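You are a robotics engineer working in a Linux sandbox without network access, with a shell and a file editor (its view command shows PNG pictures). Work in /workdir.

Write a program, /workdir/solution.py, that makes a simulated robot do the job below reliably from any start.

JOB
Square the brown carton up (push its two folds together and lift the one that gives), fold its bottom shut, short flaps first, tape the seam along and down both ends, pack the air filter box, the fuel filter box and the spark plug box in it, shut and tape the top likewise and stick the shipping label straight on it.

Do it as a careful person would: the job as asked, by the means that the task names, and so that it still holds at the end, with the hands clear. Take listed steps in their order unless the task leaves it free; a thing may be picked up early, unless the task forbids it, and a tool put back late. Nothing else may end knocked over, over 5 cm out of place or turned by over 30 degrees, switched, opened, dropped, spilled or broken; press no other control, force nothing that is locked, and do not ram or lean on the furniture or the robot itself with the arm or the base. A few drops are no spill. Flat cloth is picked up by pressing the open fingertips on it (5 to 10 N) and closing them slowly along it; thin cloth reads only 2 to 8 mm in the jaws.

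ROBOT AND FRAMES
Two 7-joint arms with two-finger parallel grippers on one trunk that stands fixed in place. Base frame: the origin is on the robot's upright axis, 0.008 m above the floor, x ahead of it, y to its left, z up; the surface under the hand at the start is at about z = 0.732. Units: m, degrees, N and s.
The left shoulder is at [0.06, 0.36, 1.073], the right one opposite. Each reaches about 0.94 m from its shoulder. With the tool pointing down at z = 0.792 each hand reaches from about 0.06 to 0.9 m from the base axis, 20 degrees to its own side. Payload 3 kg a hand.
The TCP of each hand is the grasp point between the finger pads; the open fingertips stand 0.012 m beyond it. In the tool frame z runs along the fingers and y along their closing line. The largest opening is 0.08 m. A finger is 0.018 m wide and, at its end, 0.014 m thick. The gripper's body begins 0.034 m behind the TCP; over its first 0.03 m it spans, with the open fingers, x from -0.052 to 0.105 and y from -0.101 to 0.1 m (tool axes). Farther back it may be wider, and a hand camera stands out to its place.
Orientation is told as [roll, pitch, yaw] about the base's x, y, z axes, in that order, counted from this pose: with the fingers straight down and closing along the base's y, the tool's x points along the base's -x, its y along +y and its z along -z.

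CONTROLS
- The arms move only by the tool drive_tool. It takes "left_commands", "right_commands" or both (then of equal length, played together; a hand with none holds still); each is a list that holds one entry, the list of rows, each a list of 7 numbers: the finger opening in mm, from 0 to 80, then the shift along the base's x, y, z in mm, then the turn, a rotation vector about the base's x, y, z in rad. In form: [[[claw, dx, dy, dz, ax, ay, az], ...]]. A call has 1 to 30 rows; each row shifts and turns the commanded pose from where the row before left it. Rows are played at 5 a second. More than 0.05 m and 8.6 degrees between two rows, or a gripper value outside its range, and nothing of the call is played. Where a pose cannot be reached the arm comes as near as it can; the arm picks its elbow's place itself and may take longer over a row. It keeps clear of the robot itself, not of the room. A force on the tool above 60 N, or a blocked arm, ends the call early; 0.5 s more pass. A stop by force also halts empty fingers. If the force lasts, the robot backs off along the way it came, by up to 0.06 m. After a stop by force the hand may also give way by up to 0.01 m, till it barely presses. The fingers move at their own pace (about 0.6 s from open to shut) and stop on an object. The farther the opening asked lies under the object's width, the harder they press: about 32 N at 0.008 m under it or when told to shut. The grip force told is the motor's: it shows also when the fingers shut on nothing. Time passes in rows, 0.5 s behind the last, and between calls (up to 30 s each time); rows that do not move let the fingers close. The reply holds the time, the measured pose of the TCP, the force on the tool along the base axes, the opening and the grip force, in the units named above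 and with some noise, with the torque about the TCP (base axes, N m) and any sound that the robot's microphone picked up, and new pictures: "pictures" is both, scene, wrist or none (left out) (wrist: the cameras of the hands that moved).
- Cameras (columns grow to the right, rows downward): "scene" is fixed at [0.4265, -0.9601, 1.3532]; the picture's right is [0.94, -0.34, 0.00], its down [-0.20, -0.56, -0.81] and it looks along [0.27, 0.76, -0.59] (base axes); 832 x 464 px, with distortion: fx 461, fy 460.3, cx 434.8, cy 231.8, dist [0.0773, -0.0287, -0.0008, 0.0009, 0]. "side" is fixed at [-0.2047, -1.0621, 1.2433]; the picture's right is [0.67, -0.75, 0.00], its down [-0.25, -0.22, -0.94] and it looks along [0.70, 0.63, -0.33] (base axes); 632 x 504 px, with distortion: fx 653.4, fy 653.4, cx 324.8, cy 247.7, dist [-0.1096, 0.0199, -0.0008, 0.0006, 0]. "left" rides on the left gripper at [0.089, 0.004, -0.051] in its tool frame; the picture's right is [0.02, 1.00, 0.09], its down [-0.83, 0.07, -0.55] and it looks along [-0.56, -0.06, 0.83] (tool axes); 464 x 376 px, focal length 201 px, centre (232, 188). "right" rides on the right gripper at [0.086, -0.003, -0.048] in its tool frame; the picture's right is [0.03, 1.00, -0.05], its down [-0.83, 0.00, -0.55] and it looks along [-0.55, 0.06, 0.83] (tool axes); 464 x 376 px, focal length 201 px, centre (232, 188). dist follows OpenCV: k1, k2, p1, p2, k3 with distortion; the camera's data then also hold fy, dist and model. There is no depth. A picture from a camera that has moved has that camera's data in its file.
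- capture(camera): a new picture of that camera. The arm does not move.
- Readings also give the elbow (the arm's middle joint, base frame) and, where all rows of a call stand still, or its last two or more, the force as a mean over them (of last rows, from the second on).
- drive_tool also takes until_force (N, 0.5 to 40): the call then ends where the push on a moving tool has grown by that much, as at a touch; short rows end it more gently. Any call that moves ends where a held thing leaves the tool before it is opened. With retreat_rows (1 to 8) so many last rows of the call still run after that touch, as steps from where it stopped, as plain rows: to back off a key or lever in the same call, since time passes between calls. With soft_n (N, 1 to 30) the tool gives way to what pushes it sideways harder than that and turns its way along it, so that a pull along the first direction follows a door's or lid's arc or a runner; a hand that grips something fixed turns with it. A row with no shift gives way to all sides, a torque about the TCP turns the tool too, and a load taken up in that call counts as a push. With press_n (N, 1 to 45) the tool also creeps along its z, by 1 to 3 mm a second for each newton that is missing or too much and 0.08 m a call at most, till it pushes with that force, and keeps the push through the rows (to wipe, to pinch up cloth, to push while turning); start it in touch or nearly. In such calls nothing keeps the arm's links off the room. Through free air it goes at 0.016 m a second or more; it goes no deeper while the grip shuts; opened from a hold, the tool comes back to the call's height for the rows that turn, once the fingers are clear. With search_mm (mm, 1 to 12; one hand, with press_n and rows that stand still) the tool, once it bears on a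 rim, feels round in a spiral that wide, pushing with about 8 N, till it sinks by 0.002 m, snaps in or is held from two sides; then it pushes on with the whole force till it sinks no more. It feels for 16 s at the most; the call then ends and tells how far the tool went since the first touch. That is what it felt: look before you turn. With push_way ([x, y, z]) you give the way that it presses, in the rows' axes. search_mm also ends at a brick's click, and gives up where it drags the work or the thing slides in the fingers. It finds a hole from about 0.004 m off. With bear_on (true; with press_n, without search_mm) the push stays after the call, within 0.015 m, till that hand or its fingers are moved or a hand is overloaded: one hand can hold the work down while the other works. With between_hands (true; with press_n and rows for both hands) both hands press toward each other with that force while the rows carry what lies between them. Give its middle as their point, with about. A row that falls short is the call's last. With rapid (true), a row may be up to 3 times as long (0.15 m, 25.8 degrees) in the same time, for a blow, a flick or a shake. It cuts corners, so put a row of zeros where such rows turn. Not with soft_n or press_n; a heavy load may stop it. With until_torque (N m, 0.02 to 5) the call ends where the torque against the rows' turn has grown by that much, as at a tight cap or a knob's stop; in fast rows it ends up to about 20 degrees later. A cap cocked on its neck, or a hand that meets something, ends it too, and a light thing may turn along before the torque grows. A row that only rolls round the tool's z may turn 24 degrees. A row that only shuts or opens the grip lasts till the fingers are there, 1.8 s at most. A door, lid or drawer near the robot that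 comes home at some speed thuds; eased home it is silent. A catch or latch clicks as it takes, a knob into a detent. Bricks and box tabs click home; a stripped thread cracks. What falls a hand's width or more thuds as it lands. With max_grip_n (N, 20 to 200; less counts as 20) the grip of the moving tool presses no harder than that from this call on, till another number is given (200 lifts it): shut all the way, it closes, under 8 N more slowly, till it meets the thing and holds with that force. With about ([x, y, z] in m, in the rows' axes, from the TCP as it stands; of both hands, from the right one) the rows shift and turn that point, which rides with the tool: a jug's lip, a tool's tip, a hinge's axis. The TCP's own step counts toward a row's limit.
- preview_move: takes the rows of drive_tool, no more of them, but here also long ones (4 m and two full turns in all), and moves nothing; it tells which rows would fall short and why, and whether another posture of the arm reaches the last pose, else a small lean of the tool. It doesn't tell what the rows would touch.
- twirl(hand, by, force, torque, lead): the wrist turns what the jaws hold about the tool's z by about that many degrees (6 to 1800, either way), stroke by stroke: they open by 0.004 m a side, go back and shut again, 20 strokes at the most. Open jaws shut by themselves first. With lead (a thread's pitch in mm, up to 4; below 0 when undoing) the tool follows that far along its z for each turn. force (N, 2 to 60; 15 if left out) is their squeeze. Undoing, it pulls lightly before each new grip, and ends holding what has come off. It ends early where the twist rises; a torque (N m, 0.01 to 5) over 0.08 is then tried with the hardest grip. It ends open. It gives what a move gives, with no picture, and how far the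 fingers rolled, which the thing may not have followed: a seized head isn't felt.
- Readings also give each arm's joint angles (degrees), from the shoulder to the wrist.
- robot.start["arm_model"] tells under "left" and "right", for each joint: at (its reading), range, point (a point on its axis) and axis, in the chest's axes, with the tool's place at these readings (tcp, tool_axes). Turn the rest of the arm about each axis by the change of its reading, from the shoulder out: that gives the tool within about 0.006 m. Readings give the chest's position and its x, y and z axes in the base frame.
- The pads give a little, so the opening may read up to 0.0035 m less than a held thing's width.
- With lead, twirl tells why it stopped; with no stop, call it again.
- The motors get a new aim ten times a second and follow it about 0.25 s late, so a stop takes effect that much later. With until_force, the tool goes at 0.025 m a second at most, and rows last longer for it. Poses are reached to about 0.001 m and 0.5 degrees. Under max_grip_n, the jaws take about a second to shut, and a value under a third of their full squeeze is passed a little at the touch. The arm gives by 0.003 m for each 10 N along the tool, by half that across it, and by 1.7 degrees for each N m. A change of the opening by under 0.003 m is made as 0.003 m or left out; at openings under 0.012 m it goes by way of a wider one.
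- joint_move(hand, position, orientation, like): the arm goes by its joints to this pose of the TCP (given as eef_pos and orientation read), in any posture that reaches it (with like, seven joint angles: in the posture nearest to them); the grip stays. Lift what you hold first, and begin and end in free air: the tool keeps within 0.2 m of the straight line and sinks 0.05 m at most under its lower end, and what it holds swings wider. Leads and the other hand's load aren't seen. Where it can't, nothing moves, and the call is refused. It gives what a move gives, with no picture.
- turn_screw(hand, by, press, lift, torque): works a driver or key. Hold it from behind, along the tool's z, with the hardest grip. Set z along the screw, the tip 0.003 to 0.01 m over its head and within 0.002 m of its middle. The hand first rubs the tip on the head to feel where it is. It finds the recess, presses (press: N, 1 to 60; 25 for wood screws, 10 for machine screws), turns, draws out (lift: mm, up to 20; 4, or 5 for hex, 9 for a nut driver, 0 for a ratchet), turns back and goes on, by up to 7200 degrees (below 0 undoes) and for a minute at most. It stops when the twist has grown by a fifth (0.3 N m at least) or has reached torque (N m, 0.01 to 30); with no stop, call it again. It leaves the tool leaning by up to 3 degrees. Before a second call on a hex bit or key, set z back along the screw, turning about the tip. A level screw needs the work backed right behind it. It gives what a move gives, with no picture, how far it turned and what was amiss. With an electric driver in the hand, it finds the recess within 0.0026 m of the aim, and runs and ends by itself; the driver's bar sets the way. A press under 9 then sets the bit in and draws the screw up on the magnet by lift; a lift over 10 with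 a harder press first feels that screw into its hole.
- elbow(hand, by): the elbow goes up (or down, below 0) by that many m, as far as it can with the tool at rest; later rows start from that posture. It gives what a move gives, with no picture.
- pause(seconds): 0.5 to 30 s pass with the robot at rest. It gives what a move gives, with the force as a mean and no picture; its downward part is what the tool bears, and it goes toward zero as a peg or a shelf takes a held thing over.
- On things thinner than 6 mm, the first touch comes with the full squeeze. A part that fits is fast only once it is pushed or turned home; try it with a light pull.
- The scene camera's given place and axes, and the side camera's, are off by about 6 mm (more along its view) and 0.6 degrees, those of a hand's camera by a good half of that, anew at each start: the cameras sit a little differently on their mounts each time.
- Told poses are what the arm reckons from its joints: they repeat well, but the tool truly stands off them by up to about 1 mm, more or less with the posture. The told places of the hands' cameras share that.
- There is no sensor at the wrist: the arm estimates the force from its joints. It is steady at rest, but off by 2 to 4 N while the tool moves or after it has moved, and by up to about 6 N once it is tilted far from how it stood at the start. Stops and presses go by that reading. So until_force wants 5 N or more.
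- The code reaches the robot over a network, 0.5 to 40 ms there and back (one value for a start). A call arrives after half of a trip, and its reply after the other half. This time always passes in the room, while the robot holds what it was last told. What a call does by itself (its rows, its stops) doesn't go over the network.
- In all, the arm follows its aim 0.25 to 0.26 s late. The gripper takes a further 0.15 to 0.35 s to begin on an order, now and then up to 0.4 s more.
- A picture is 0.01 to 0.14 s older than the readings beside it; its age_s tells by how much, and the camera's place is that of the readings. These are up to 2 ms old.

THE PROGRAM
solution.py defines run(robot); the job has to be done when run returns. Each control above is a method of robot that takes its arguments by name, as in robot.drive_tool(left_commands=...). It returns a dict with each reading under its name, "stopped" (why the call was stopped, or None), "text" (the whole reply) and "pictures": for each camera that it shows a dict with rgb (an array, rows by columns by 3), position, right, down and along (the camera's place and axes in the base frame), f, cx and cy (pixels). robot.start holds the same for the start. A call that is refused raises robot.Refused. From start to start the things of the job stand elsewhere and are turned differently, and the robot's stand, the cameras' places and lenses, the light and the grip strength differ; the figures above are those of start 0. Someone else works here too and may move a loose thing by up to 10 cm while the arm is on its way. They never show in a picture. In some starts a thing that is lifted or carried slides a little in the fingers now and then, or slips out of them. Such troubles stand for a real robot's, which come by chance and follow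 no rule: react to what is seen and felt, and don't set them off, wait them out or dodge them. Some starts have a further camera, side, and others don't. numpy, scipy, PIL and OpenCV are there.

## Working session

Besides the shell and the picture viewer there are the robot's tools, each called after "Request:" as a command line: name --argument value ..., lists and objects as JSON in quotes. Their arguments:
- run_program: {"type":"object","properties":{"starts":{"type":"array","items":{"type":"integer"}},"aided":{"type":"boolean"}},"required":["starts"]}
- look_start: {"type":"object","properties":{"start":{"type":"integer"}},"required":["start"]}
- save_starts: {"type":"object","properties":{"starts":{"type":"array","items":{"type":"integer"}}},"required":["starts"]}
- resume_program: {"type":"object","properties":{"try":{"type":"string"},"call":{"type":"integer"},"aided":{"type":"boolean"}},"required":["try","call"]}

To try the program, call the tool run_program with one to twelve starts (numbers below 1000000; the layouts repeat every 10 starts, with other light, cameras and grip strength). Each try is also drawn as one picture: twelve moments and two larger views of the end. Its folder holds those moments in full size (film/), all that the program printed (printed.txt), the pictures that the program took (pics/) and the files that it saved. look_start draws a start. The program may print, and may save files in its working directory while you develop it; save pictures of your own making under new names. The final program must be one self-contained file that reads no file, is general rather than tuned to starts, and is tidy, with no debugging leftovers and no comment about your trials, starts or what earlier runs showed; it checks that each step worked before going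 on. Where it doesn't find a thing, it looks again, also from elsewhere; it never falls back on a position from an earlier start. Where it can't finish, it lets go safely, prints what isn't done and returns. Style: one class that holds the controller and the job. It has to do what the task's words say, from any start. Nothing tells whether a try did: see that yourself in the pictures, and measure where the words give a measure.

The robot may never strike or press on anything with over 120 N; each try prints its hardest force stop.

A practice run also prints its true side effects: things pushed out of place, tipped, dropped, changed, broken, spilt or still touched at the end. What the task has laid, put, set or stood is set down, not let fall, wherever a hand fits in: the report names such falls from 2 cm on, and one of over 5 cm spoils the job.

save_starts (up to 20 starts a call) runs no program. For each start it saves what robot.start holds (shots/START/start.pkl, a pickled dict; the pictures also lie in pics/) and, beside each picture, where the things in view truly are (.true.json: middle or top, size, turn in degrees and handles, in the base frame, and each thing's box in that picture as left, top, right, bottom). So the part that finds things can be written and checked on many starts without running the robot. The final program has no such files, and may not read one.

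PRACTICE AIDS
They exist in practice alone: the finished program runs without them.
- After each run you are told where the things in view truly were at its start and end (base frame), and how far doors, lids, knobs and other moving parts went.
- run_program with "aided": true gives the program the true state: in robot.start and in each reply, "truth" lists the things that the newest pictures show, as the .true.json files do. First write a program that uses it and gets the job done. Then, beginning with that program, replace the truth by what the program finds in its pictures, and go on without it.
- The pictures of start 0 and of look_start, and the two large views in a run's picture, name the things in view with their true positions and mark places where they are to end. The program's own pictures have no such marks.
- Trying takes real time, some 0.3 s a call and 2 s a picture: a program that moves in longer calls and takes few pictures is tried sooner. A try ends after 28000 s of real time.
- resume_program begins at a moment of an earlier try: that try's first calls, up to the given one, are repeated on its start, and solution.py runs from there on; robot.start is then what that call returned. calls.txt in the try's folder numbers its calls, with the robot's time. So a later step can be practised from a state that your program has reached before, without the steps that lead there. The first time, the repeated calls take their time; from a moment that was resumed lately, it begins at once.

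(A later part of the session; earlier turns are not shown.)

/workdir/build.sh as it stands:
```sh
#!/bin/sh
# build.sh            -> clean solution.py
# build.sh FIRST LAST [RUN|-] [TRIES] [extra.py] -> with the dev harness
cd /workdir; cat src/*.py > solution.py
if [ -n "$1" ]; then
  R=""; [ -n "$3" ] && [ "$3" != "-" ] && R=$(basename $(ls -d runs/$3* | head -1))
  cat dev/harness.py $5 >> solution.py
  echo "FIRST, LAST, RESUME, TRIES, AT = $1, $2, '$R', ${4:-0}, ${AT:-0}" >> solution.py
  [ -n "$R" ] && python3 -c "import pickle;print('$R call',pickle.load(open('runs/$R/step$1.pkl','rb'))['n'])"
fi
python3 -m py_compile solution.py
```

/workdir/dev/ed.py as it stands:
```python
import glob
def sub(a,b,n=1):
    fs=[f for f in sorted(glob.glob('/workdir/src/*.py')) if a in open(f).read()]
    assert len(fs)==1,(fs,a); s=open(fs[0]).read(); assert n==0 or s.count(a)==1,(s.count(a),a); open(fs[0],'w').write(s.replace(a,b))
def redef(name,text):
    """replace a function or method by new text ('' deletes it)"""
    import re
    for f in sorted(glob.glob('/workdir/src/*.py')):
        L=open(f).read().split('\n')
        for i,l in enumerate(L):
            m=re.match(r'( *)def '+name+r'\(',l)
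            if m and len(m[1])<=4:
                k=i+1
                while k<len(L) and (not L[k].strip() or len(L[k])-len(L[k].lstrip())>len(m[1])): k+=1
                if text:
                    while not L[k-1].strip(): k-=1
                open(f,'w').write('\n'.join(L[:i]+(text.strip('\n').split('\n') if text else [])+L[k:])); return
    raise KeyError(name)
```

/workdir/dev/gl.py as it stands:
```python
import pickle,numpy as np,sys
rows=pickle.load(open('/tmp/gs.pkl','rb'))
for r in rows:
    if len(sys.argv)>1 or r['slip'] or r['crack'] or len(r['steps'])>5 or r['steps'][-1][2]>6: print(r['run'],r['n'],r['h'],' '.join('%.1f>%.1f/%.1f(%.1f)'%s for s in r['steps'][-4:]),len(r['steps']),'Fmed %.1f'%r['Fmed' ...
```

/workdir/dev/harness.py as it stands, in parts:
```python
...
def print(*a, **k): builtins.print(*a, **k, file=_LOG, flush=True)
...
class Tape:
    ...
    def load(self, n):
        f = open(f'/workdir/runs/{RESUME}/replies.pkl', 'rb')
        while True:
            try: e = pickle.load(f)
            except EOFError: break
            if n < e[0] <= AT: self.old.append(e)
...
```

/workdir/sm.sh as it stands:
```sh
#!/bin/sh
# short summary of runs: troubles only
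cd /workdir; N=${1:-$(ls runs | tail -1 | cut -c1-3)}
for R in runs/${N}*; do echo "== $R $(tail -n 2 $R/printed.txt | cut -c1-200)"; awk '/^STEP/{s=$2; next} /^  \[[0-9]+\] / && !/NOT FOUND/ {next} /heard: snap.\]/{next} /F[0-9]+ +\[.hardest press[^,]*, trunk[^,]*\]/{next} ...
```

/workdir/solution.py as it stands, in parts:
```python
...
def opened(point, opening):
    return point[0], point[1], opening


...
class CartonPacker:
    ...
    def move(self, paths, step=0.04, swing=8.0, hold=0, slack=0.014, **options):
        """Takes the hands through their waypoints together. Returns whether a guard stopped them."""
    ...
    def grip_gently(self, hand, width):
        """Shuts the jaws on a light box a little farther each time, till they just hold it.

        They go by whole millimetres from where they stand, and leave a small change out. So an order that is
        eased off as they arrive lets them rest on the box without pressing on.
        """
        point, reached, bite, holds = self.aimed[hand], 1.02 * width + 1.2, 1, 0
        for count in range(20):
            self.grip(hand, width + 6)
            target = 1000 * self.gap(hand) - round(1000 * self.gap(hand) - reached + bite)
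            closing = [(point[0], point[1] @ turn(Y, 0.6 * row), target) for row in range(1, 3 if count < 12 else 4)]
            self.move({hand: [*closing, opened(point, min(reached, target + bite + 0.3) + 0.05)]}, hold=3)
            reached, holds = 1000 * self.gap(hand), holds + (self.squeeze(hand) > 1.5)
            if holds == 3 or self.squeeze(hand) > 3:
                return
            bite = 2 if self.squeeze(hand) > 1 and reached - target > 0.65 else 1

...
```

Request:
run_program --starts '[160,161,162,163,164,165,166,167,168,169]' --aided true

```text
start 160: the program ran to its end; ended at 1485 s after 703 calls; force stops 0; side effects: none; picture: runs/145_start160/film.png
truly, at the start (base frame, m): brown carton middle [0.659, -0.336, 0.734], turned -97.0 degrees; air filter box middle [0.63, -0.121, 0.751], turned -107.0 degrees; brown carton inside top [0.615, -0.33, 0.81], turned -97.0 degrees; fuel filter box middle [0.738, -0.162, 0.751], turned 170.0 degrees; spark plug box middle [0.693, 0.0, 0.745], turned 77.0 degrees; shipping label middle [0.796, -0.023, 0.807], turned -119.0 degrees; brown carton back bottom flap middle [0.552, -0.473, 0.743], turned to 0.0 degrees (shut 90.0, open 0.0); brown carton front bottom flap middle [0.571, -0.324, 0.734], turned to 0.0 degrees (shut 90.0, open 0.0); brown carton left bottom flap middle [0.58, -0.29, 0.74], turned to 0.0 degrees (shut 90.0, open 0.0); brown carton right bottom flap middle [0.552, -0.508, 0.736], turned to -0.0 degrees (shut 90.0, open 0.0); brown carton back wall middle [0.641, -0.484, 0.743], turned to 178.0 degrees (shut 90.0, open 0.0); brown carton left wall middle [0.664, -0.301, 0.74], turned to 2.0 degrees (shut 90.0, open 0.0); brown carton right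 wall middle [0.636, -0.519, 0.736], turned to 2.0 degrees (shut 90.0, open 0.0); brown carton back top flap middle [0.729, -0.495, 0.743], turned to 0.0 degrees (shut 90.0, open 0.0); brown carton front top flap middle [0.748, -0.347, 0.734], turned to 0.0 degrees (shut 90.0, open 0.0); brown carton left top flap middle [0.748, -0.311, 0.74], turned to 0.0 degrees (shut 90.0, open 0.0)
truly, at the end (base frame, m): brown carton middle [0.625, -0.223, 0.784], turned 174.0 degrees; air filter box middle [0.637, -0.162, 0.754], turned -96.0 degrees; brown carton inside top [0.634, -0.147, 0.74], turned 174.0 degrees; fuel filter box middle [0.642, -0.133, 0.792], turned -96.0 degrees; spark plug box middle [0.586, -0.125, 0.752], turned 82.0 degrees; shipping label middle [0.633, -0.121, 0.837], turned -97.0 degrees; brown carton front top flap middle [0.63, -0.185, 0.835], turned to 90.3 degrees (shut 90.0, open 0.0); brown carton right top flap middle [0.559, -0.138, 0.831], turned to 90.4 degrees (shut 90.0, open 0.0); brown carton right wall middle [0.521, -0.134, 0.784], turned to 88.6 degrees (shut 90.0, open 0.0); brown carton back top flap middle [0.635, -0.108, 0.835], turned to 90.3 degrees (shut 90.0, open 0.0); brown carton left top flap middle [0.705, -0.155, 0.83], turned to 91.9 degrees (shut 90.0, open 0.0); brown carton front bottom flap middle [0.63, -0.185, 0.734], turned to 90.0 degrees (shut 90.0, open 0.0); brown carton right bottom flap middle [0.559, -0.138, 0.737], turned to 89.7 degrees (shut 90.0, open 0.0)
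truly, parts that move: brown carton back bottom flap turns from 90 (shut) to 0 (open) degrees: 0 at the start, -87.3 to 90.4 on the way, 90 at the end; brown carton front bottom flap turns from 90 (shut) to 0 (open) degrees: 0 at the start, -88.6 to 90.4 on the way, 90 at the end; brown carton left bottom flap turns from 90 (shut) to 0 (open) degrees: 0 at the start, 0 to 149 on the way, 89.7 at the end; brown carton right bottom flap turns from 90 (shut) to 0 (open) degrees: -0 at the start, -0 to 152.6 on the way, 89.7 at the end; brown carton back wall turns from 90 (shut) to 0 (open) degrees: 178 at the start, 45.1 to 178 on the way, 91.4 at the end; brown carton left wall turns from 90 (shut) to 0 (open) degrees: 2 at the start, 2 to 134.9 on the way, 88.6 at the end; brown carton right wall turns from 90 (shut) to 0 (open) degrees: 2 at the start, 2 to 134.9 on the way, 88.6 at the end; brown carton back top flap turns from 90 (shut) to 0 (open) degrees: 0 at the start, -86.6 to 90.4 on the way, 90.3 at the end

start 161: the program ran to its end; ended at 1467 s after 694 calls; force stops 0; side effects: none; picture: runs/145_start161/film.png
truly, at the start (base frame, m): brown carton middle [0.755, -0.373, 0.745], turned -107.0 degrees; air filter box middle [0.618, -0.2, 0.762], turned 130.0 degrees; brown carton inside top [0.712, -0.359, 0.822], turned -107.0 degrees; fuel filter box middle [0.798, -0.079, 0.762], turned -23.0 degrees; spark plug box middle [0.736, -0.163, 0.757], turned -96.0 degrees; shipping label middle [0.918, -0.122, 0.819], turned -97.0 degrees; brown carton back bottom flap middle [0.626, -0.489, 0.754], turned to 0.0 degrees (shut 90.0, open 0.0); brown carton right bottom flap middle [0.619, -0.524, 0.748], turned to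 -0.0 degrees (shut 90.0, open 0.0); brown carton front bottom flap middle [0.67, -0.346, 0.745], turned to 0.0 degrees (shut 90.0, open 0.0); brown carton left bottom flap middle [0.684, -0.314, 0.752], turned to 0.0 degrees (shut 90.0, open 0.0); brown carton back wall middle [0.71, -0.516, 0.754], turned to 178.0 degrees (shut 90.0, open 0.0); brown carton right wall middle [0.7, -0.55, 0.748], turned to 2.0 degrees (shut 90.0, open 0.0); brown carton left wall middle [0.766, -0.339, 0.752], turned to 2.0 degrees (shut 90.0, open 0.0); brown carton back top flap middle [0.795, -0.542, 0.754], turned to 0.0 degrees (shut 90.0, open 0.0); brown carton front top flap middle [0.84, -0.399, 0.745], turned to 0.0 degrees (shut 90.0, open 0.0); brown carton left top flap middle [0.847, -0.365, 0.752], turned to 0.0 degrees (shut 90.0, open 0.0)
truly, at the end (base frame, m): brown carton middle [0.667, -0.004, 0.796], turned 171.0 degrees; air filter box middle [0.681, 0.055, 0.766], turned 82.0 degrees; brown carton inside top [0.678, 0.072, 0.751], turned 171.0 degrees; fuel filter box middle [0.682, 0.056, 0.803], turned -99.0 degrees; spark plug box middle [0.627, 0.095, 0.764], turned -99.0 degrees; shipping label middle [0.68, 0.097, 0.848], turned -98.0 degrees; brown carton right top flap middle [0.603, 0.084, 0.84], turned to 93.8 degrees (shut 90.0, open 0.0); brown carton right wall middle [0.566, 0.089, 0.796], turned to 88.4 degrees (shut 90.0, open 0.0); brown carton back top flap middle [0.68, 0.111, 0.846], turned to 90.4 degrees (shut 90.0, open 0.0); brown carton back wall middle [0.686, 0.148, 0.796], turned to 91.6 degrees (shut 90.0, open 0.0)
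truly, parts that move: brown carton back bottom flap turns from 90 (shut) to 0 (open) degrees: 0 at the start, -88.1 to 90.4 on the way, 90 at the end; brown carton right bottom flap turns from 90 (shut) to 0 (open) degrees: -0 at the start, -0 to 152 on the way, 89.7 at the end; brown carton front bottom flap turns from 90 (shut) to 0 (open) degrees: 0 at the start, -87.5 to 90.5 on the way, 90 at the end; brown carton left bottom flap turns from 90 (shut) to 0 (open) degrees: 0 at the start, 0 to 153.6 on the way, 90.4 at the end; brown carton back wall turns from 90 (shut) to 0 (open) degrees: 178 at the start, 45 to 178 on the way, 91.6 at the end; brown carton right wall turns from 90 (shut) to 0 (open) degrees: 2 at the start, 2 to 135 on the way, 88.4 at the end; brown carton left wall turns from 90 (shut) to 0 (open) degrees: 2 at the start, 2 to 135 on the way, 88.4 at the end; brown carton back top flap turns from 90 (shut) to 0 (open) degrees: 0 at the start, -87.6 to 90.4 on the way, 90.4 at the end

start 162: the program ran to its end; ended at 1387 s after 664 calls; force stops 0; side effects: none; picture: runs/145_start162/film.png
truly, at the start (base frame, m): brown carton middle [0.738, -0.038, 0.744], turned -107.0 degrees; air filter box middle [0.62, 0.221, 0.761], turned 145.0 degrees; brown carton inside top [0.695, -0.026, 0.821], turned -107.0 degrees; fuel filter box middle [0.765, 0.164, 0.761], turned 137.0 degrees; spark plug box middle [0.752, 0.316, 0.756], turned 100.0 degrees; shipping label middle [0.933, 0.18, 0.817], turned -78.0 degrees; brown carton back bottom flap middle [0.609, -0.156, 0.753], turned to 0.0 degrees (shut 90.0, open 0.0); brown carton back wall middle [0.694, -0.182, 0.753], turned to 178.0 degrees (shut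 90.0, open 0.0); brown carton right bottom flap middle [0.603, -0.191, 0.747], turned to -0.0 degrees (shut 90.0, open 0.0); brown carton right wall middle [0.684, -0.216, 0.747], turned to 2.0 degrees (shut 90.0, open 0.0); brown carton front bottom flap middle [0.653, -0.013, 0.744], turned to 0.0 degrees (shut 90.0, open 0.0); brown carton left bottom flap middle [0.667, 0.02, 0.751], turned to 0.0 degrees (shut 90.0, open 0.0); brown carton back top flap middle [0.779, -0.208, 0.753], turned to 0.0 degrees (shut 90.0, open 0.0); brown carton left wall middle [0.748, -0.005, 0.751], turned to 2.0 degrees (shut 90.0, open 0.0); brown carton right top flap middle [0.765, -0.24, 0.747], turned to -0.0 degrees (shut 90.0, open 0.0); brown carton front top flap middle [0.823, -0.064, 0.744], turned to 0.0 degrees (shut 90.0, open 0.0)
truly, at the end (base frame, m): brown carton middle [0.661, -0.099, 0.795], turned 169.0 degrees; air filter box middle [0.678, -0.041, 0.765], turned -101.0 degrees; brown carton inside top [0.676, -0.023, 0.75], turned 169.0 degrees; fuel filter box middle [0.679, -0.039, 0.803], turned 79.0 degrees; spark plug box middle [0.62, -0.027, 0.763], turned -102.0 degrees; shipping label middle [0.676, 0.002, 0.847], turned -102.0 degrees
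truly, parts that move: brown carton back bottom flap turns from 90 (shut) to 0 (open) degrees: 0 at the start, -87.3 to 90.4 on the way, 90 at the end; brown carton back wall turns from 90 (shut) to 0 (open) degrees: 178 at the start, 45.6 to 178 on the way, 91.3 at the end; brown carton right bottom flap turns from 90 (shut) to 0 (open) degrees: -0 at the start, -0 to 150.7 on the way, 89.7 at the end; brown carton right wall turns from 90 (shut) to 0 (open) degrees: 2 at the start, 2 to 134.4 on the way, 88.7 at the end; brown carton front bottom flap turns from 90 (shut) to 0 (open) degrees: 0 at the start, -87.7 to 90.4 on the way, 90 at the end; brown carton left bottom flap turns from 90 (shut) to 0 (open) degrees: 0 at the start, 0 to 152.3 on the way, 89.8 at the end; brown carton back top flap turns from 90 (shut) to 0 (open) degrees: 0 at the start, -87.1 to 90.5 on the way, 90.4 at the end; brown carton left wall turns from 90 (shut) to 0 (open) degrees: 2 at the start, 2 to 134.4 on the way, 88.7 at the end

start 163: the program ran to its end; ended at 1392 s after 663 calls; force stops 0; side effects: none; picture: runs/145_start163/film.png
truly, at the start (base frame, m): brown carton middle [0.74, 0.001, 0.749], turned -104.0 degrees; air filter box middle [0.659, 0.206, 0.767], turned -112.0 degrees; brown carton inside top [0.696, 0.012, 0.825], turned -104.0 degrees; fuel filter box middle [0.793, 0.19, 0.767], turned 109.0 degrees; spark plug box middle [0.747, 0.299, 0.761], turned 175.0 degrees; shipping label middle [0.91, 0.198, 0.822], turned -93.0 degrees; brown carton back wall middle [0.704, -0.144, 0.758], turned to 178.0 degrees (shut 90.0, open 0.0); brown carton right wall middle [0.696, -0.179, 0.751], turned to 2.0 degrees (shut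 90.0, open 0.0); brown carton back bottom flap middle [0.618, -0.123, 0.758], turned to 0.0 degrees (shut 90.0, open 0.0); brown carton right bottom flap middle [0.613, -0.158, 0.751], turned to -0.0 degrees (shut 90.0, open 0.0); brown carton back top flap middle [0.79, -0.165, 0.758], turned to 0.0 degrees (shut 90.0, open 0.0); brown carton right top flap middle [0.778, -0.198, 0.751], turned to -0.0 degrees (shut 90.0, open 0.0); brown carton front bottom flap middle [0.653, 0.022, 0.749], turned to 0.0 degrees (shut 90.0, open 0.0); brown carton left wall middle [0.748, 0.036, 0.755], turned to 2.0 degrees (shut 90.0, open 0.0); brown carton front top flap middle [0.826, -0.02, 0.749], turned to 0.0 degrees (shut 90.0, open 0.0); brown carton left bottom flap middle [0.665, 0.056, 0.755], turned to 0.0 degrees (shut 90.0, open 0.0)
truly, at the end (base frame, m): brown carton middle [0.658, -0.161, 0.799], turned 167.0 degrees; air filter box middle [0.677, -0.1, 0.772], turned 76.0 degrees; brown carton inside top [0.676, -0.087, 0.755], turned 167.0 degrees; fuel filter box middle [0.675, -0.103, 0.813], turned 77.0 degrees; spark plug box middle [0.617, -0.09, 0.768], turned 75.0 degrees; shipping label middle [0.677, -0.061, 0.852], turned -103.0 degrees; brown carton front top flap middle [0.667, -0.124, 0.85], turned to 90.2 degrees (shut 90.0, open 0.0); brown carton right top flap middle [0.603, -0.068, 0.846], turned to 90.0 degrees (shut 90.0, open 0.0); brown carton right wall middle [0.566, -0.06, 0.799], turned to 88.7 degrees (shut 90.0, open 0.0)
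truly, parts that move: brown carton back wall turns from 90 (shut) to 0 (open) degrees: 178 at the start, 45.5 to 178 on the way, 91.3 at the end; brown carton right wall turns from 90 (shut) to 0 (open) degrees: 2 at the start, 2 to 134.5 on the way, 88.7 at the end; brown carton back bottom flap turns from 90 (shut) to 0 (open) degrees: 0 at the start, -87.8 to 90.4 on the way, 90 at the end; brown carton right bottom flap turns from 90 (shut) to 0 (open) degrees: -0 at the start, -0 to 150.1 on the way, 89.7 at the end; brown carton back top flap turns from 90 (shut) to 0 (open) degrees: 0 at the start, -87 to 90.3 on the way, 90.3 at the end; brown carton right top flap turns from 90 (shut) to 0 (open) degrees: -0 at the start, -0 to 145.7 on the way, 90 at the end; brown carton front bottom flap turns from 90 (shut) to 0 (open) degrees: 0 at the start, -87.8 to 90.4 on the way, 90 at the end; brown carton left wall turns from 90 (shut) to 0 (open) degrees: 2 at the start, 2 to 134.5 on the way, 88.7 at the end

start 164: the program ran to its end; ended at 1350 s after 637 calls; force stops 0; side effects: none; picture: runs/145_start164/film.png
truly, at the start (base frame, m): brown carton middle [0.715, -0.127, 0.746], turned -93.0 degrees; air filter box middle [0.621, 0.074, 0.764], turned 13.0 degrees; brown carton inside top [0.671, -0.124, 0.823], turned -93.0 degrees; fuel filter box middle [0.771, 0.091, 0.764], turned -116.0 degrees; spark plug box middle [0.753, 0.312, 0.758], turned -92.0 degrees; shipping label middle [0.873, 0.174, 0.82], turned -87.0 degrees; brown carton back bottom flap middle [0.619, -0.272, 0.755], turned to 0.0 degrees (shut 90.0, open 0.0); brown carton front bottom flap middle [0.627, -0.122, 0.746], turned to 0.0 degrees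 (shut 90.0, open 0.0); brown carton left bottom flap middle [0.633, -0.087, 0.753], turned to 0.0 degrees (shut 90.0, open 0.0); brown carton right bottom flap middle [0.621, -0.307, 0.749], turned to -0.0 degrees (shut 90.0, open 0.0); brown carton back wall middle [0.707, -0.277, 0.755], turned to 178.0 degrees (shut 90.0, open 0.0); brown carton left wall middle [0.717, -0.092, 0.753], turned to 2.0 degrees (shut 90.0, open 0.0); brown carton right wall middle [0.705, -0.312, 0.749], turned to 2.0 degrees (shut 90.0, open 0.0); brown carton back top flap middle [0.796, -0.281, 0.755], turned to 0.0 degrees (shut 90.0, open 0.0); brown carton front top flap middle [0.804, -0.132, 0.746], turned to 0.0 degrees (shut 90.0, open 0.0); brown carton left top flap middle [0.802, -0.096, 0.753], turned to 0.0 degrees (shut 90.0, open 0.0)
truly, at the end (base frame, m): brown carton middle [0.651, -0.089, 0.797], turned 170.0 degrees; air filter box middle [0.665, -0.03, 0.768], turned 80.0 degrees; brown carton inside top [0.665, -0.013, 0.752], turned 170.0 degrees; fuel filter box middle [0.667, -0.029, 0.807], turned 80.0 degrees; spark plug box middle [0.605, -0.019, 0.765], turned 80.0 degrees; shipping label middle [0.664, 0.01, 0.849], turned -100.0 degrees
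truly, parts that move: brown carton back bottom flap turns from 90 (shut) to 0 (open) degrees: 0 at the start, -87.5 to 90.4 on the way, 90 at the end; brown carton front bottom flap turns from 90 (shut) to 0 (open) degrees: 0 at the start, -88.3 to 90.4 on the way, 90 at the end; brown carton left bottom flap turns from 90 (shut) to 0 (open) degrees: 0 at the start, 0 to 151.7 on the way, 89.7 at the end; brown carton right bottom flap turns from 90 (shut) to 0 (open) degrees: -0 at the start, -0 to 152.4 on the way, 89.7 at the end; brown carton back wall turns from 90 (shut) to 0 (open) degrees: 178 at the start, 45 to 178 on the way, 92.1 at the end; brown carton left wall turns from 90 (shut) to 0 (open) degrees: 2 at the start, 2 to 135 on the way, 87.9 at the end; brown carton right wall turns from 90 (shut) to 0 (open) degrees: 2 at the start, 2 to 135 on the way, 87.9 at the end; brown carton back top flap turns from 90 (shut) to 0 (open) degrees: 0 at the start, -86.9 to 90.4 on the way, 90.3 at the end

start 165: the program ran to its end; ended at 1422 s after 661 calls; force stops 0; side effects: none; picture: runs/145_start165/film.png
truly, at the start (base frame, m): brown carton middle [0.7, -0.16, 0.742], turned -59.0 degrees; air filter box middle [0.595, 0.088, 0.761], turned 113.0 degrees; brown carton inside top [0.662, -0.183, 0.818], turned -59.0 degrees; fuel filter box middle [0.834, 0.032, 0.761], turned 166.0 degrees; spark plug box middle [0.685, 0.201, 0.755], turned -113.0 degrees; shipping label middle [0.905, 0.225, 0.815], turned -95.0 degrees; brown carton left bottom flap middle [0.609, -0.174, 0.748], turned to 0.0 degrees (shut 90.0, open 0.0); brown carton front bottom flap middle [0.624, -0.206, 0.742], turned to 0.0 degrees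 (shut 90.0, open 0.0); brown carton back bottom flap middle [0.701, -0.335, 0.751], turned to 0.0 degrees (shut 90.0, open 0.0); brown carton left wall middle [0.682, -0.13, 0.748], turned to 2.0 degrees (shut 90.0, open 0.0); brown carton right bottom flap middle [0.723, -0.363, 0.744], turned to -0.0 degrees (shut 90.0, open 0.0); brown carton back wall middle [0.777, -0.289, 0.751], turned to 178.0 degrees (shut 90.0, open 0.0); brown carton right wall middle [0.796, -0.319, 0.744], turned to 2.0 degrees (shut 90.0, open 0.0); brown carton left top flap middle [0.755, -0.087, 0.748], turned to 0.0 degrees (shut 90.0, open 0.0); brown carton front top flap middle [0.776, -0.115, 0.742], turned to 0.0 degrees (shut 90.0, open 0.0)
truly, at the end (base frame, m): brown carton middle [0.658, -0.089, 0.792], turned 164.0 degrees; air filter box middle [0.679, -0.025, 0.765], turned -104.0 degrees; brown carton inside top [0.678, -0.015, 0.748], turned 164.0 degrees; fuel filter box middle [0.681, -0.031, 0.807], turned 74.0 degrees; spark plug box middle [0.62, -0.017, 0.762], turned 76.0 degrees; shipping label middle [0.683, 0.009, 0.845], turned -105.0 degrees
truly, parts that move: brown carton left bottom flap turns from 90 (shut) to 0 (open) degrees: 0 at the start, 0 to 153.1 on the way, 89.9 at the end; brown carton front bottom flap turns from 90 (shut) to 0 (open) degrees: 0 at the start, -88.2 to 90.4 on the way, 90 at the end; brown carton back bottom flap turns from 90 (shut) to 0 (open) degrees: 0 at the start, -87.9 to 90.4 on the way, 90 at the end; brown carton left wall turns from 90 (shut) to 0 (open) degrees: 2 at the start, 2 to 135 on the way, 88.1 at the end; brown carton right bottom flap turns from 90 (shut) to 0 (open) degrees: -0 at the start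, -0 to 149 on the way, 89.7 at the end; brown carton back wall turns from 90 (shut) to 0 (open) degrees: 178 at the start, 45 to 178 on the way, 91.9 at the end; brown carton right wall turns from 90 (shut) to 0 (open) degrees: 2 at the start, 2 to 135 on the way, 88.1 at the end; brown carton left top flap turns from 90 (shut) to 0 (open) degrees: 0 at the start, -3.4 to 148.7 on the way, 90.6 at the end

start 166: the program ran to its end; ended at 1311 s after 614 calls; force stops 0; side effects: none; picture: runs/145_start166/film.png
truly, at the start (base frame, m): brown carton middle [0.703, -0.138, 0.747], turned -86.0 degrees; air filter box middle [0.68, 0.252, 0.765], turned 167.0 degrees; brown carton inside top [0.658, -0.141, 0.824], turned -86.0 degrees; fuel filter box middle [0.796, 0.106, 0.765], turned 158.0 degrees; spark plug box middle [0.667, 0.14, 0.759], turned 64.0 degrees; shipping label middle [0.857, 0.215, 0.821], turned -112.0 degrees; brown carton front bottom flap middle [0.614, -0.144, 0.747], turned to 0.0 degrees (shut 90.0, open 0.0); brown carton back bottom flap middle [0.625, -0.294, 0.756], turned to 0.0 degrees (shut 90.0, open 0.0); brown carton left bottom flap middle [0.616, -0.109, 0.754], turned to 0.0 degrees (shut 90.0, open 0.0); brown carton back wall middle [0.714, -0.287, 0.756], turned to 178.0 degrees (shut 90.0, open 0.0); brown carton left wall middle [0.7, -0.103, 0.754], turned to 2.0 degrees (shut 90.0, open 0.0); brown carton right bottom flap middle [0.632, -0.328, 0.75], turned to -0.0 degrees (shut 90.0, open 0.0); brown carton right wall middle [0.716, -0.322, 0.75], turned to 2.0 degrees (shut 90.0, open 0.0); brown carton front top flap middle [0.791, -0.131, 0.747], turned to 0.0 degrees (shut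 90.0, open 0.0); brown carton left top flap middle [0.785, -0.096, 0.754], turned to 0.0 degrees (shut 90.0, open 0.0); brown carton back top flap middle [0.802, -0.281, 0.756], turned to 0.0 degrees (shut 90.0, open 0.0)
truly, at the end (base frame, m): brown carton middle [0.65, -0.151, 0.798], turned 168.0 degrees; air filter box middle [0.667, -0.091, 0.769], turned 78.0 degrees; brown carton inside top [0.666, -0.076, 0.753], turned 168.0 degrees; fuel filter box middle [0.668, -0.091, 0.808], turned -102.0 degrees; spark plug box middle [0.607, -0.081, 0.766], turned 79.0 degrees; shipping label middle [0.664, -0.052, 0.85], turned -102.0 degrees; brown carton front top flap middle [0.658, -0.113, 0.848], turned to 90.3 degrees (shut 90.0, open 0.0); brown carton right top flap middle [0.592, -0.059, 0.843], turned to 93.2 degrees (shut 90.0, open 0.0)
truly, parts that move: brown carton front bottom flap turns from 90 (shut) to 0 (open) degrees: 0 at the start, -88.2 to 90.4 on the way, 90 at the end; brown carton back bottom flap turns from 90 (shut) to 0 (open) degrees: 0 at the start, -87.9 to 90.4 on the way, 90 at the end; brown carton left bottom flap turns from 90 (shut) to 0 (open) degrees: 0 at the start, 0 to 149.8 on the way, 89.7 at the end; brown carton back wall turns from 90 (shut) to 0 (open) degrees: 178 at the start, 45 to 178 on the way, 91.4 at the end; brown carton left wall turns from 90 (shut) to 0 (open) degrees: 2 at the start, 2 to 135 on the way, 88.6 at the end; brown carton right bottom flap turns from 90 (shut) to 0 (open) degrees: -0 at the start, -0 to 152.6 on the way, 89.7 at the end; brown carton right wall turns from 90 (shut) to 0 (open) degrees: 2 at the start, 2 to 135 on the way, 88.6 at the end; brown carton front top flap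 turns from 90 (shut) to 0 (open) degrees: 0 at the start, -86.8 to 90.4 on the way, 90.3 at the end

start 167: the program ran to its end; ended at 1452 s after 705 calls; force stops 0; side effects: none; picture: runs/145_start167/film.png
truly, at the start (base frame, m): brown carton middle [0.726, -0.034, 0.739], turned -82.0 degrees; air filter box middle [0.591, 0.195, 0.759], turned 64.0 degrees; brown carton inside top [0.682, -0.04, 0.816], turned -82.0 degrees; fuel filter box middle [0.64, 0.332, 0.759], turned 108.0 degrees; spark plug box middle [0.894, 0.14, 0.752], turned 132.0 degrees; shipping label middle [0.85, 0.282, 0.812], turned -80.0 degrees; brown carton back bottom flap middle [0.659, -0.195, 0.748], turned to 0.0 degrees (shut 90.0, open 0.0); brown carton right bottom flap middle [0.668, -0.229, 0.742], turned to -0.0 degrees (shut 90.0, open 0.0); brown carton front bottom flap middle [0.638, -0.047, 0.739], turned to 0.0 degrees (shut 90.0, open 0.0); brown carton back wall middle [0.747, -0.182, 0.748], turned to 178.0 degrees (shut 90.0, open 0.0); brown carton left bottom flap middle [0.637, -0.011, 0.746], turned to 0.0 degrees (shut 90.0, open 0.0); brown carton right wall middle [0.752, -0.217, 0.742], turned to 2.0 degrees (shut 90.0, open 0.0); brown carton left wall middle [0.721, 0.001, 0.746], turned to 2.0 degrees (shut 90.0, open 0.0); brown carton back top flap middle [0.835, -0.17, 0.748], turned to 0.0 degrees (shut 90.0, open 0.0); brown carton right top flap middle [0.836, -0.205, 0.742], turned to -0.0 degrees (shut 90.0, open 0.0); brown carton front top flap middle [0.814, -0.021, 0.739], turned to 0.0 degrees (shut 90.0, open 0.0)
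truly, at the end (base frame, m): brown carton middle [0.649, -0.074, 0.79], turned 169.0 degrees; air filter box middle [0.664, -0.01, 0.764], turned -100.0 degrees; brown carton inside top [0.664, 0.001, 0.745], turned 169.0 degrees; fuel filter box middle [0.664, -0.014, 0.807], turned -101.0 degrees; spark plug box middle [0.607, -0.006, 0.759], turned 82.0 degrees; shipping label middle [0.664, 0.024, 0.842], turned -101.0 degrees
truly, parts that move: brown carton back bottom flap turns from 90 (shut) to 0 (open) degrees: 0 at the start, -88.6 to 90.4 on the way, 90 at the end; brown carton right bottom flap turns from 90 (shut) to 0 (open) degrees: -0 at the start, -0 to 148.1 on the way, 89.7 at the end; brown carton front bottom flap turns from 90 (shut) to 0 (open) degrees: 0 at the start, -88.5 to 90.5 on the way, 90 at the end; brown carton back wall turns from 90 (shut) to 0 (open) degrees: 178 at the start, 45 to 178 on the way, 91.7 at the end; brown carton left bottom flap turns from 90 (shut) to 0 (open) degrees: 0 at the start, 0 to 156 on the way, 89.7 at the end; brown carton right wall turns from 90 (shut) to 0 (open) degrees: 2 at the start, 2 to 135 on the way, 88.3 at the end; brown carton left wall turns from 90 (shut) to 0 (open) degrees: 2 at the start, 2 to 135 on the way, 88.3 at the end; brown carton back top flap turns from 90 (shut) to 0 (open) degrees: 0 at the start, -86.7 to 90.4 on the way, 90.3 at the end

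start 168: the program ran to its end; ended at 1387 s after 658 calls; force stops 0; side effects: none; picture: runs/145_start168/film.png
truly, at the start (base frame, m): brown carton middle [0.662, -0.298, 0.745], turned -68.0 degrees; air filter box middle [0.61, 0.009, 0.763], turned 96.0 degrees; brown carton inside top [0.62, -0.314, 0.822], turned -68.0 degrees; fuel filter box middle [0.884, -0.201, 0.763], turned -73.0 degrees; spark plug box middle [0.716, -0.054, 0.757], turned -37.0 degrees; shipping label middle [0.905, -0.04, 0.819], turned -90.0 degrees; brown carton left bottom flap middle [0.57, -0.297, 0.752], turned to 0.0 degrees (shut 90.0, open 0.0); brown carton front bottom flap middle [0.579, -0.331, 0.745], turned to 0.0 degrees (shut 90.0, open 0.0); brown carton back bottom flap middle [0.634, -0.47, 0.754], turned to 0.0 degrees (shut 90.0, open 0.0); brown carton left wall middle [0.649, -0.265, 0.752], turned to 2.0 degrees (shut 90.0, open 0.0); brown carton right bottom flap middle [0.65, -0.501, 0.748], turned to -0.0 degrees (shut 90.0, open 0.0); brown carton back wall middle [0.717, -0.438, 0.754], turned to 178.0 degrees (shut 90.0, open 0.0); brown carton right wall middle [0.729, -0.47, 0.748], turned to 2.0 degrees (shut 90.0, open 0.0); brown carton left top flap middle [0.728, -0.234, 0.752], turned to 0.0 degrees (shut 90.0, open 0.0); brown carton front top flap middle [0.744, -0.266, 0.745], turned to 0.0 degrees (shut 90.0, open 0.0)
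truly, at the end (base frame, m): brown carton middle [0.607, -0.253, 0.796], turned 169.0 degrees; air filter box middle [0.622, -0.193, 0.766], turned -101.0 degrees; brown carton inside top [0.622, -0.178, 0.751], turned 169.0 degrees; fuel filter box middle [0.632, -0.165, 0.805], turned -101.0 degrees; spark plug box middle [0.561, -0.182, 0.764], turned -102.0 degrees; shipping label middle [0.624, -0.154, 0.848], turned -101.0 degrees; brown carton front top flap middle [0.615, -0.215, 0.846], turned to 90.3 degrees (shut 90.0, open 0.0); brown carton right top flap middle [0.547, -0.161, 0.841], turned to 92.3 degrees (shut 90.0, open 0.0); brown carton right wall middle [0.51, -0.155, 0.796], turned to 87.8 degrees (shut 90.0, open 0.0); brown carton back top flap middle [0.624, -0.139, 0.846], turned to 90.4 degrees (shut 90.0, open 0.0); brown carton left top flap middle [0.691, -0.193, 0.842], turned to 90.8 degrees (shut 90.0, open 0.0); brown carton front bottom flap middle [0.615, -0.215, 0.745], turned to 90.0 degrees (shut 90.0, open 0.0); brown carton right bottom flap middle [0.547, -0.161, 0.749], turned to 89.7 degrees (shut 90.0, open 0.0); red tape gun middle [0.67, -0.674, 0.772], turned 46.0 degrees; brown carton left wall middle [0.729, -0.199, 0.796], turned to 87.8 degrees (shut 90.0, open 0.0); brown carton back wall middle [0.632, -0.101, 0.796], turned to 92.2 degrees (shut 90.0, open 0.0)
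truly, parts that move: brown carton left bottom flap turns from 90 (shut) to 0 (open) degrees: 0 at the start, 0 to 150.2 on the way, 89.7 at the end; brown carton front bottom flap turns from 90 (shut) to 0 (open) degrees: 0 at the start, -88.7 to 90.4 on the way, 90 at the end; brown carton back bottom flap turns from 90 (shut) to 0 (open) degrees: 0 at the start, -87 to 90.4 on the way, 90 at the end; brown carton left wall turns from 90 (shut) to 0 (open) degrees: 2 at the start, 2 to 135 on the way, 87.8 at the end; brown carton right bottom flap turns from 90 (shut) to 0 (open) degrees: -0 at the start, -0 to 150.7 on the way, 89.7 at the end; brown carton back wall turns from 90 (shut) to 0 (open) degrees: 178 at the start, 45 to 178 on the way, 92.2 at the end; brown carton right wall turns from 90 (shut) to 0 (open) degrees: 2 at the start, 2 to 135 on the way, 87.8 at the end; brown carton left top flap turns from 90 (shut) to 0 (open) degrees: 0 at the start, -2.2 to 149.5 on the way, 90.8 at the end

start 169: the program ran to its end; ended at 1368 s after 646 calls; force stops 0; side effects: none; picture: runs/145_start169/film.png
truly, at the start (base frame, m): brown carton middle [0.72, -0.077, 0.74], turned -84.0 degrees; air filter box middle [0.787, 0.089, 0.76], turned 13.0 degrees; brown carton inside top [0.676, -0.082, 0.817], turned -84.0 degrees; fuel filter box middle [0.902, 0.119, 0.76], turned -57.0 degrees; spark plug box middle [0.595, 0.175, 0.753], turned 97.0 degrees; shipping label middle [0.841, 0.24, 0.813], turned -88.0 degrees; brown carton back bottom flap middle [0.647, -0.235, 0.749], turned to 0.0 degrees (shut 90.0, open 0.0); brown carton right bottom flap middle [0.655, -0.27, 0.743], turned to -0.0 degrees (shut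 90.0, open 0.0); brown carton back wall middle [0.736, -0.226, 0.749], turned to 178.0 degrees (shut 90.0, open 0.0); brown carton right wall middle [0.739, -0.261, 0.743], turned to 2.0 degrees (shut 90.0, open 0.0); brown carton front bottom flap middle [0.632, -0.086, 0.74], turned to 0.0 degrees (shut 90.0, open 0.0); brown carton left bottom flap middle [0.632, -0.051, 0.746], turned to 0.0 degrees (shut 90.0, open 0.0); brown carton left wall middle [0.717, -0.042, 0.746], turned to 2.0 degrees (shut 90.0, open 0.0); brown carton back top flap middle [0.824, -0.217, 0.749], turned to 0.0 degrees (shut 90.0, open 0.0); brown carton right top flap middle [0.824, -0.252, 0.743], turned to -0.0 degrees (shut 90.0, open 0.0); brown carton front top flap middle [0.809, -0.068, 0.74], turned to 0.0 degrees (shut 90.0, open 0.0)
truly, at the end (base frame, m): brown carton middle [0.648, -0.124, 0.791], turned 170.0 degrees; air filter box middle [0.663, -0.06, 0.765], turned -100.0 degrees; brown carton inside top [0.662, -0.048, 0.746], turned 170.0 degrees; fuel filter box middle [0.663, -0.064, 0.808], turned -100.0 degrees; spark plug box middle [0.6, -0.052, 0.76], turned -101.0 degrees; shipping label middle [0.658, -0.024, 0.843], turned -100.0 degrees; brown carton front top flap middle [0.655, -0.086, 0.841], turned to 90.4 degrees (shut 90.0, open 0.0)
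truly, parts that move: brown carton back bottom flap turns from 90 (shut) to 0 (open) degrees: 0 at the start, -87.4 to 90.4 on the way, 90 at the end; brown carton right bottom flap turns from 90 (shut) to 0 (open) degrees: -0 at the start, -0 to 149.1 on the way, 89.7 at the end; brown carton back wall turns from 90 (shut) to 0 (open) degrees: 178 at the start, 45.1 to 178 on the way, 91.4 at the end; brown carton right wall turns from 90 (shut) to 0 (open) degrees: 2 at the start, 2 to 134.9 on the way, 88.6 at the end; brown carton front bottom flap turns from 90 (shut) to 0 (open) degrees: 0 at the start, -88.8 to 90.4 on the way, 90 at the end; brown carton left bottom flap turns from 90 (shut) to 0 (open) degrees: 0 at the start, 0 to 152.6 on the way, 89.7 at the end; brown carton left wall turns from 90 (shut) to 0 (open) degrees: 2 at the start, 2 to 134.9 on the way, 88.6 at the end; brown carton back top flap turns from 90 (shut) to 0 (open) degrees: 0 at the start, -87 to 90.4 on the way, 90.4 at the end
```

```bash
cd /workdir; ./sm.sh 145 | grep -v elbow | cut -c1-160; python3 dev/gs.py 145; python3 dev/gl.py | sed 's/(1\.[678])//g' | cut -c1-150
```

```text
== runs/145_start160 
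22:END (call 703, t 1485, cpu 52)
== runs/145_start161 
1:clear_away: the fingers met something over the air filter box
22:END (call 694, t 1466, cpu 43)
== runs/145_start162 
17: [516] drive_tool F5 stopped in row 4 (right hand): the held thing left the tool; the commanded pose is now the measured one []
17:fetch_gun: it slipped out of the fingers
22: [640] drive_tool F4 stopped in row 8 (right hand): the held thing left the tool; the commanded pose is now the measured one []
22:tidy_up: it slipped out of the fingers
22:END (call 664, t 1387, cpu 46)
== runs/145_start163 
1:clear_away: the left hand felt nothing
22:END (call 663, t 1392, cpu 42)
== runs/145_start164 
17: [509] drive_tool F3 stopped in row 2 (right hand): the held thing left the tool; the commanded pose is now the measured one []
17:fetch_gun: it slipped out of the fingers
22:END (call 637, t 1350, cpu 37)
== runs/145_start165 
22:END (call 661, t 1422, cpu 49)
== runs/145_start166 
22:END (call 614, t 1311, cpu 41)
== runs/145_start167 
1:clear_away: the fingers met something over the gun
22: [675] drive_tool F2 stopped in row 2 (right hand): the held thing left the tool; the commanded pose is now the measured one []
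22:tidy_up: it slipped out of the fingers
22:END (call 705, t 1452, cpu 50)
== runs/145_start168 
22:END (call 658, t 1387, cpu 44)
== runs/145_start169 
22:END (call 646, t 1368, cpu 42)
58
145_start160 64 l 57.0>52.1/0.0 57.0>51.2/1.0 57.3>51.2/2.9 57.3>51.2/6.1 5 Fmed 6.1  
145_start160 487 l 57.7>51.8/0.0 57.7>51.2/2.5 57.3>51.2/2.6 57.3>51.2/6.4 5 Fmed 6.1  
145_start160 163 r 31.9>27.0/0.0 31.9>26.4/0.6 32.2>26.0/2.9 31.9>26.0/6.6(2.5) 4 Fmed 6.2  
145_start160 452 r 31.9>27.0/0.0 31.9>26.4/0.8 32.2>26.0/2.8 32.2>26.0/6.7 4 Fmed 6.5  
145_start161 473 l 56.8>51.7/0.2 56.8>51.3/0.1 56.4>51.1/2.8 57.0>50.8/8.0 4 Fmed 8.1  
145_start162 458 l 45.4>39.9/0.1 44.9>40.3/0.1 45.3>39.6/1.1 45.6>39.2/3.1 9 Fmed 3.1  
145_start163 427 l 34.2>28.2/2.4 34.2>28.5/0.5(2.2) 34.6>28.2/1.9 34.2>28.2/1.8 7 Fmed 2.0  
145_start163 498 l 48.0>42.6/1.3 48.6>42.2/1.9 48.3>42.2/2.0 48.3>41.9/18.6 5 Fmed 19.2  
145_start164 64 l 59.8>53.6/2.2 59.6>53.6/1.0 59.8>53.6/2.3 59.6>53.4/5.5 6 Fmed 5.3  
145_start166 95 l 47.0>41.9/0.1 47.0>41.3/1.2 47.4>41.3/1.2 47.4>41.0/6.8 4 Fmed 6.7  
145_start169 93 l 36.0>30.0/0.8 36.0>30.0/2.8 36.0>30.0/0.9 36.0>30.0/2.5 7 Fmed 2.6  
```

```bash
cd /workdir && python3 - <<'E'
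import pickle
for r in pickle.load(open('/tmp/gs.pkl','rb')):
    if r['run'][-3:] in('162','163','164','169','166'): print(r['run'][-3:],r['n'],r['h'],'k%.0f'%r['full'],' '.join('%.1f>%.1f/%.1f%s'%(*s[:3],'s'*(s[3]>1.95)) for s in r['steps'][1:]),'Fmin %.1f Fmed %.1f'%(r['Fmin'],r['Fmed']))
E
```

```text
Traceback (most recent call last):
  File "<stdin>", line 3, in <module>
  File "<stdin>", line 3, in <genexpr>
TypeError: can't multiply sequence by non-int of type 'numpy.bool'
```

```bash
cd /workdir && python3 - <<'E'
import pickle
for r in pickle.load(open('/tmp/gs.pkl','rb')):
    if r['run'][-3:] in('162','163','164','169','166'): print(r['run'][-3:],r['n'],r['h'],'k%.0f'%r['full'],' '.join('%.1f>%.1f/%.1f%s'%(*s[:3],'s'*int(s[3]>1.95)) for s in r['steps'][1:]),'Fmin %.1f Fmed %.1f'%(r['Fmin'],r['Fmed']))
E
```

```text
162 60 l k40 58.0>52.1/0.0 57.1>51.6/1.9 57.6>51.3/3.6 Fmin 3.0 Fmed 3.2
162 82 l k40 45.0>39.4/1.5 45.4>39.2/3.3 Fmin 2.8 Fmed 3.5
162 384 l k40 32.0>26.4/1.4 32.4>26.2/3.8 Fmin 3.0 Fmed 3.8
162 416 l k40 58.0>52.1/0.5 57.1>51.6/2.3 57.6>51.3/3.1 Fmin 3.1 Fmed 3.7
162 458 l k40 45.0>40.4/0.0 45.4>39.6/0.6 44.5>40.1/0.0 45.1>39.4/1.4 45.4>39.9/0.1 44.9>40.3/0.1 45.3>39.6/1.1 45.6>39.2/3.1 Fmin 2.6 Fmed 3.1
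163 62 l k21 34.2>28.5/0.8 34.6>28.2/2.1 34.2>28.2/2.0 34.2>28.2/4.3 Fmin 3.6 Fmed 4.0
163 88 l k21 62.1>56.0/0.2 62.1>55.7/1.3 61.4>55.7/2.5 61.4>55.4/3.9 Fmin 3.5 Fmed 3.8
163 127 l k21 48.6>42.6/0.1 48.6>42.6/1.2 48.6>42.2/3.9 Fmin 3.4 Fmed 3.8
163 427 l k21 33.9>28.5/1.1 34.6>28.2/1.5 34.2>28.2/2.4 34.2>28.5/0.5s 34.6>28.2/1.9 34.2>28.2/1.8 Fmin 1.3 Fmed 2.0
163 463 l k21 61.4>56.3/0.0 61.4>55.7/1.1 61.8>55.7/1.7 61.4>55.4/3.6 Fmin 3.1 Fmed 3.8
163 498 l k21 48.0>42.6/1.3 48.6>42.2/1.9 48.3>42.2/2.0 48.3>41.9/18.6 Fmin 18.6 Fmed 19.2
164 64 l k25 59.6>53.6/0.1 59.8>53.6/2.2 59.6>53.6/1.0 59.8>53.6/2.3 59.6>53.4/5.5 Fmin 5.1 Fmed 5.3
164 88 l k25 46.9>40.9/0.1 46.9>40.9/2.6 46.9>40.7/5.0 Fmin 5.0 Fmed 5.4
164 377 l k25 32.7>27.8/0.2 32.9>27.4/0.9 33.4>27.4/3.1 Fmin 2.2 Fmed 3.0
164 409 l k25 59.6>53.6/0.3 59.8>53.6/2.4 59.6>53.4/5.5 Fmin 4.4 Fmed 5.3
164 443 l k25 46.9>40.9/0.2 46.9>40.9/0.9 46.9>40.9/2.8 46.9>40.7/5.4 Fmin 5.1 Fmed 5.3
166 58 l k31 33.6>27.5/0.4 33.6>27.5/3.1 Fmin 3.1 Fmed 3.5
166 95 l k31 47.0>41.3/1.2 47.4>41.3/1.2 47.4>41.0/6.8 Fmin 6.3 Fmed 6.7
166 382 l k31 33.9>27.5/1.9 33.6>27.5/3.9 Fmin 3.5 Fmed 3.8
166 416 l k31 59.5>54.7/0.1 59.5>54.1/1.7 60.2>53.8/2.7 59.8>53.8/3.8 Fmin 3.1 Fmed 3.6
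166 448 l k31 47.0>41.3/1.7 47.4>41.3/3.1 Fmin 3.1 Fmed 3.3
169 61 l k23 65.0>59.1/0.1 64.0>58.7/2.6 65.0>58.7/5.2 Fmin 4.2 Fmed 5.1
169 93 l k23 35.6>30.0/0.6 36.0>30.0/2.4 36.0>30.0/0.8 36.0>30.0/2.8 36.0>30.0/0.9 36.0>30.0/2.5 Fmin 2.3 Fmed 2.6
169 130 l k23 50.8>45.9/0.1 50.8>45.2/0.3 51.2>44.9/2.4 51.2>44.9/5.5 Fmin 4.7 Fmed 5.2
169 415 l k23 36.0>30.0/1.9 36.0>30.0/5.0 Fmin 4.8 Fmed 5.0
169 447 l k23 65.0>59.1/0.4 64.0>58.7/1.8 65.0>58.7/4.9 Fmin 4.3 Fmed 4.8
169 480 l k23 50.8>45.2/1.4 51.2>44.9/2.7 51.2>44.9/5.1 Fmin 4.8 Fmed 5.2
```

```bash
cd /workdir && python3 - <<'E'
exec(open('dev/ed.py').read())
sub('''            self.move({hand: [*closing, opened(point, min(reached, target + bite + 0.3) + 0.05)]}, hold=3)
''','''            eased = min(reached, target + bite + 0.3) + (0.05 if bite == 1 else 0.4)
            self.move({hand: [*closing, opened(point, eased)]}, hold=3)
''')
E
./build.sh; python3 -m pyflakes solution.py 2>&1 | head; python3 - <<'E'
import re,ast
s=open('/workdir/solution.py').read(); t=ast.parse(s)
names=set()
for n in ast.walk(t):
    if isinstance(n,(ast.FunctionDef,ast.ClassDef)): names.add(n.name)
    if isinstance(n,ast.Name) and isinstance(n.ctx,ast.Store): names.add(n.id)
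    if isinstance(n,ast.Attribute) and isinstance(n.ctx,ast.Store): names.add(n.attr)
print([n for n in names if len(re.findall(r'\b'+n+r'\b',s))<2], max(map(len,s.splitlines())), len(s), [n.name for n in ast.walk(t) if isinstance(n,ast.ClassDef)])
E
```

```text
python3.13: No module named pyflakes
['__init__'] 155 117822 ['CartonPacker']
```

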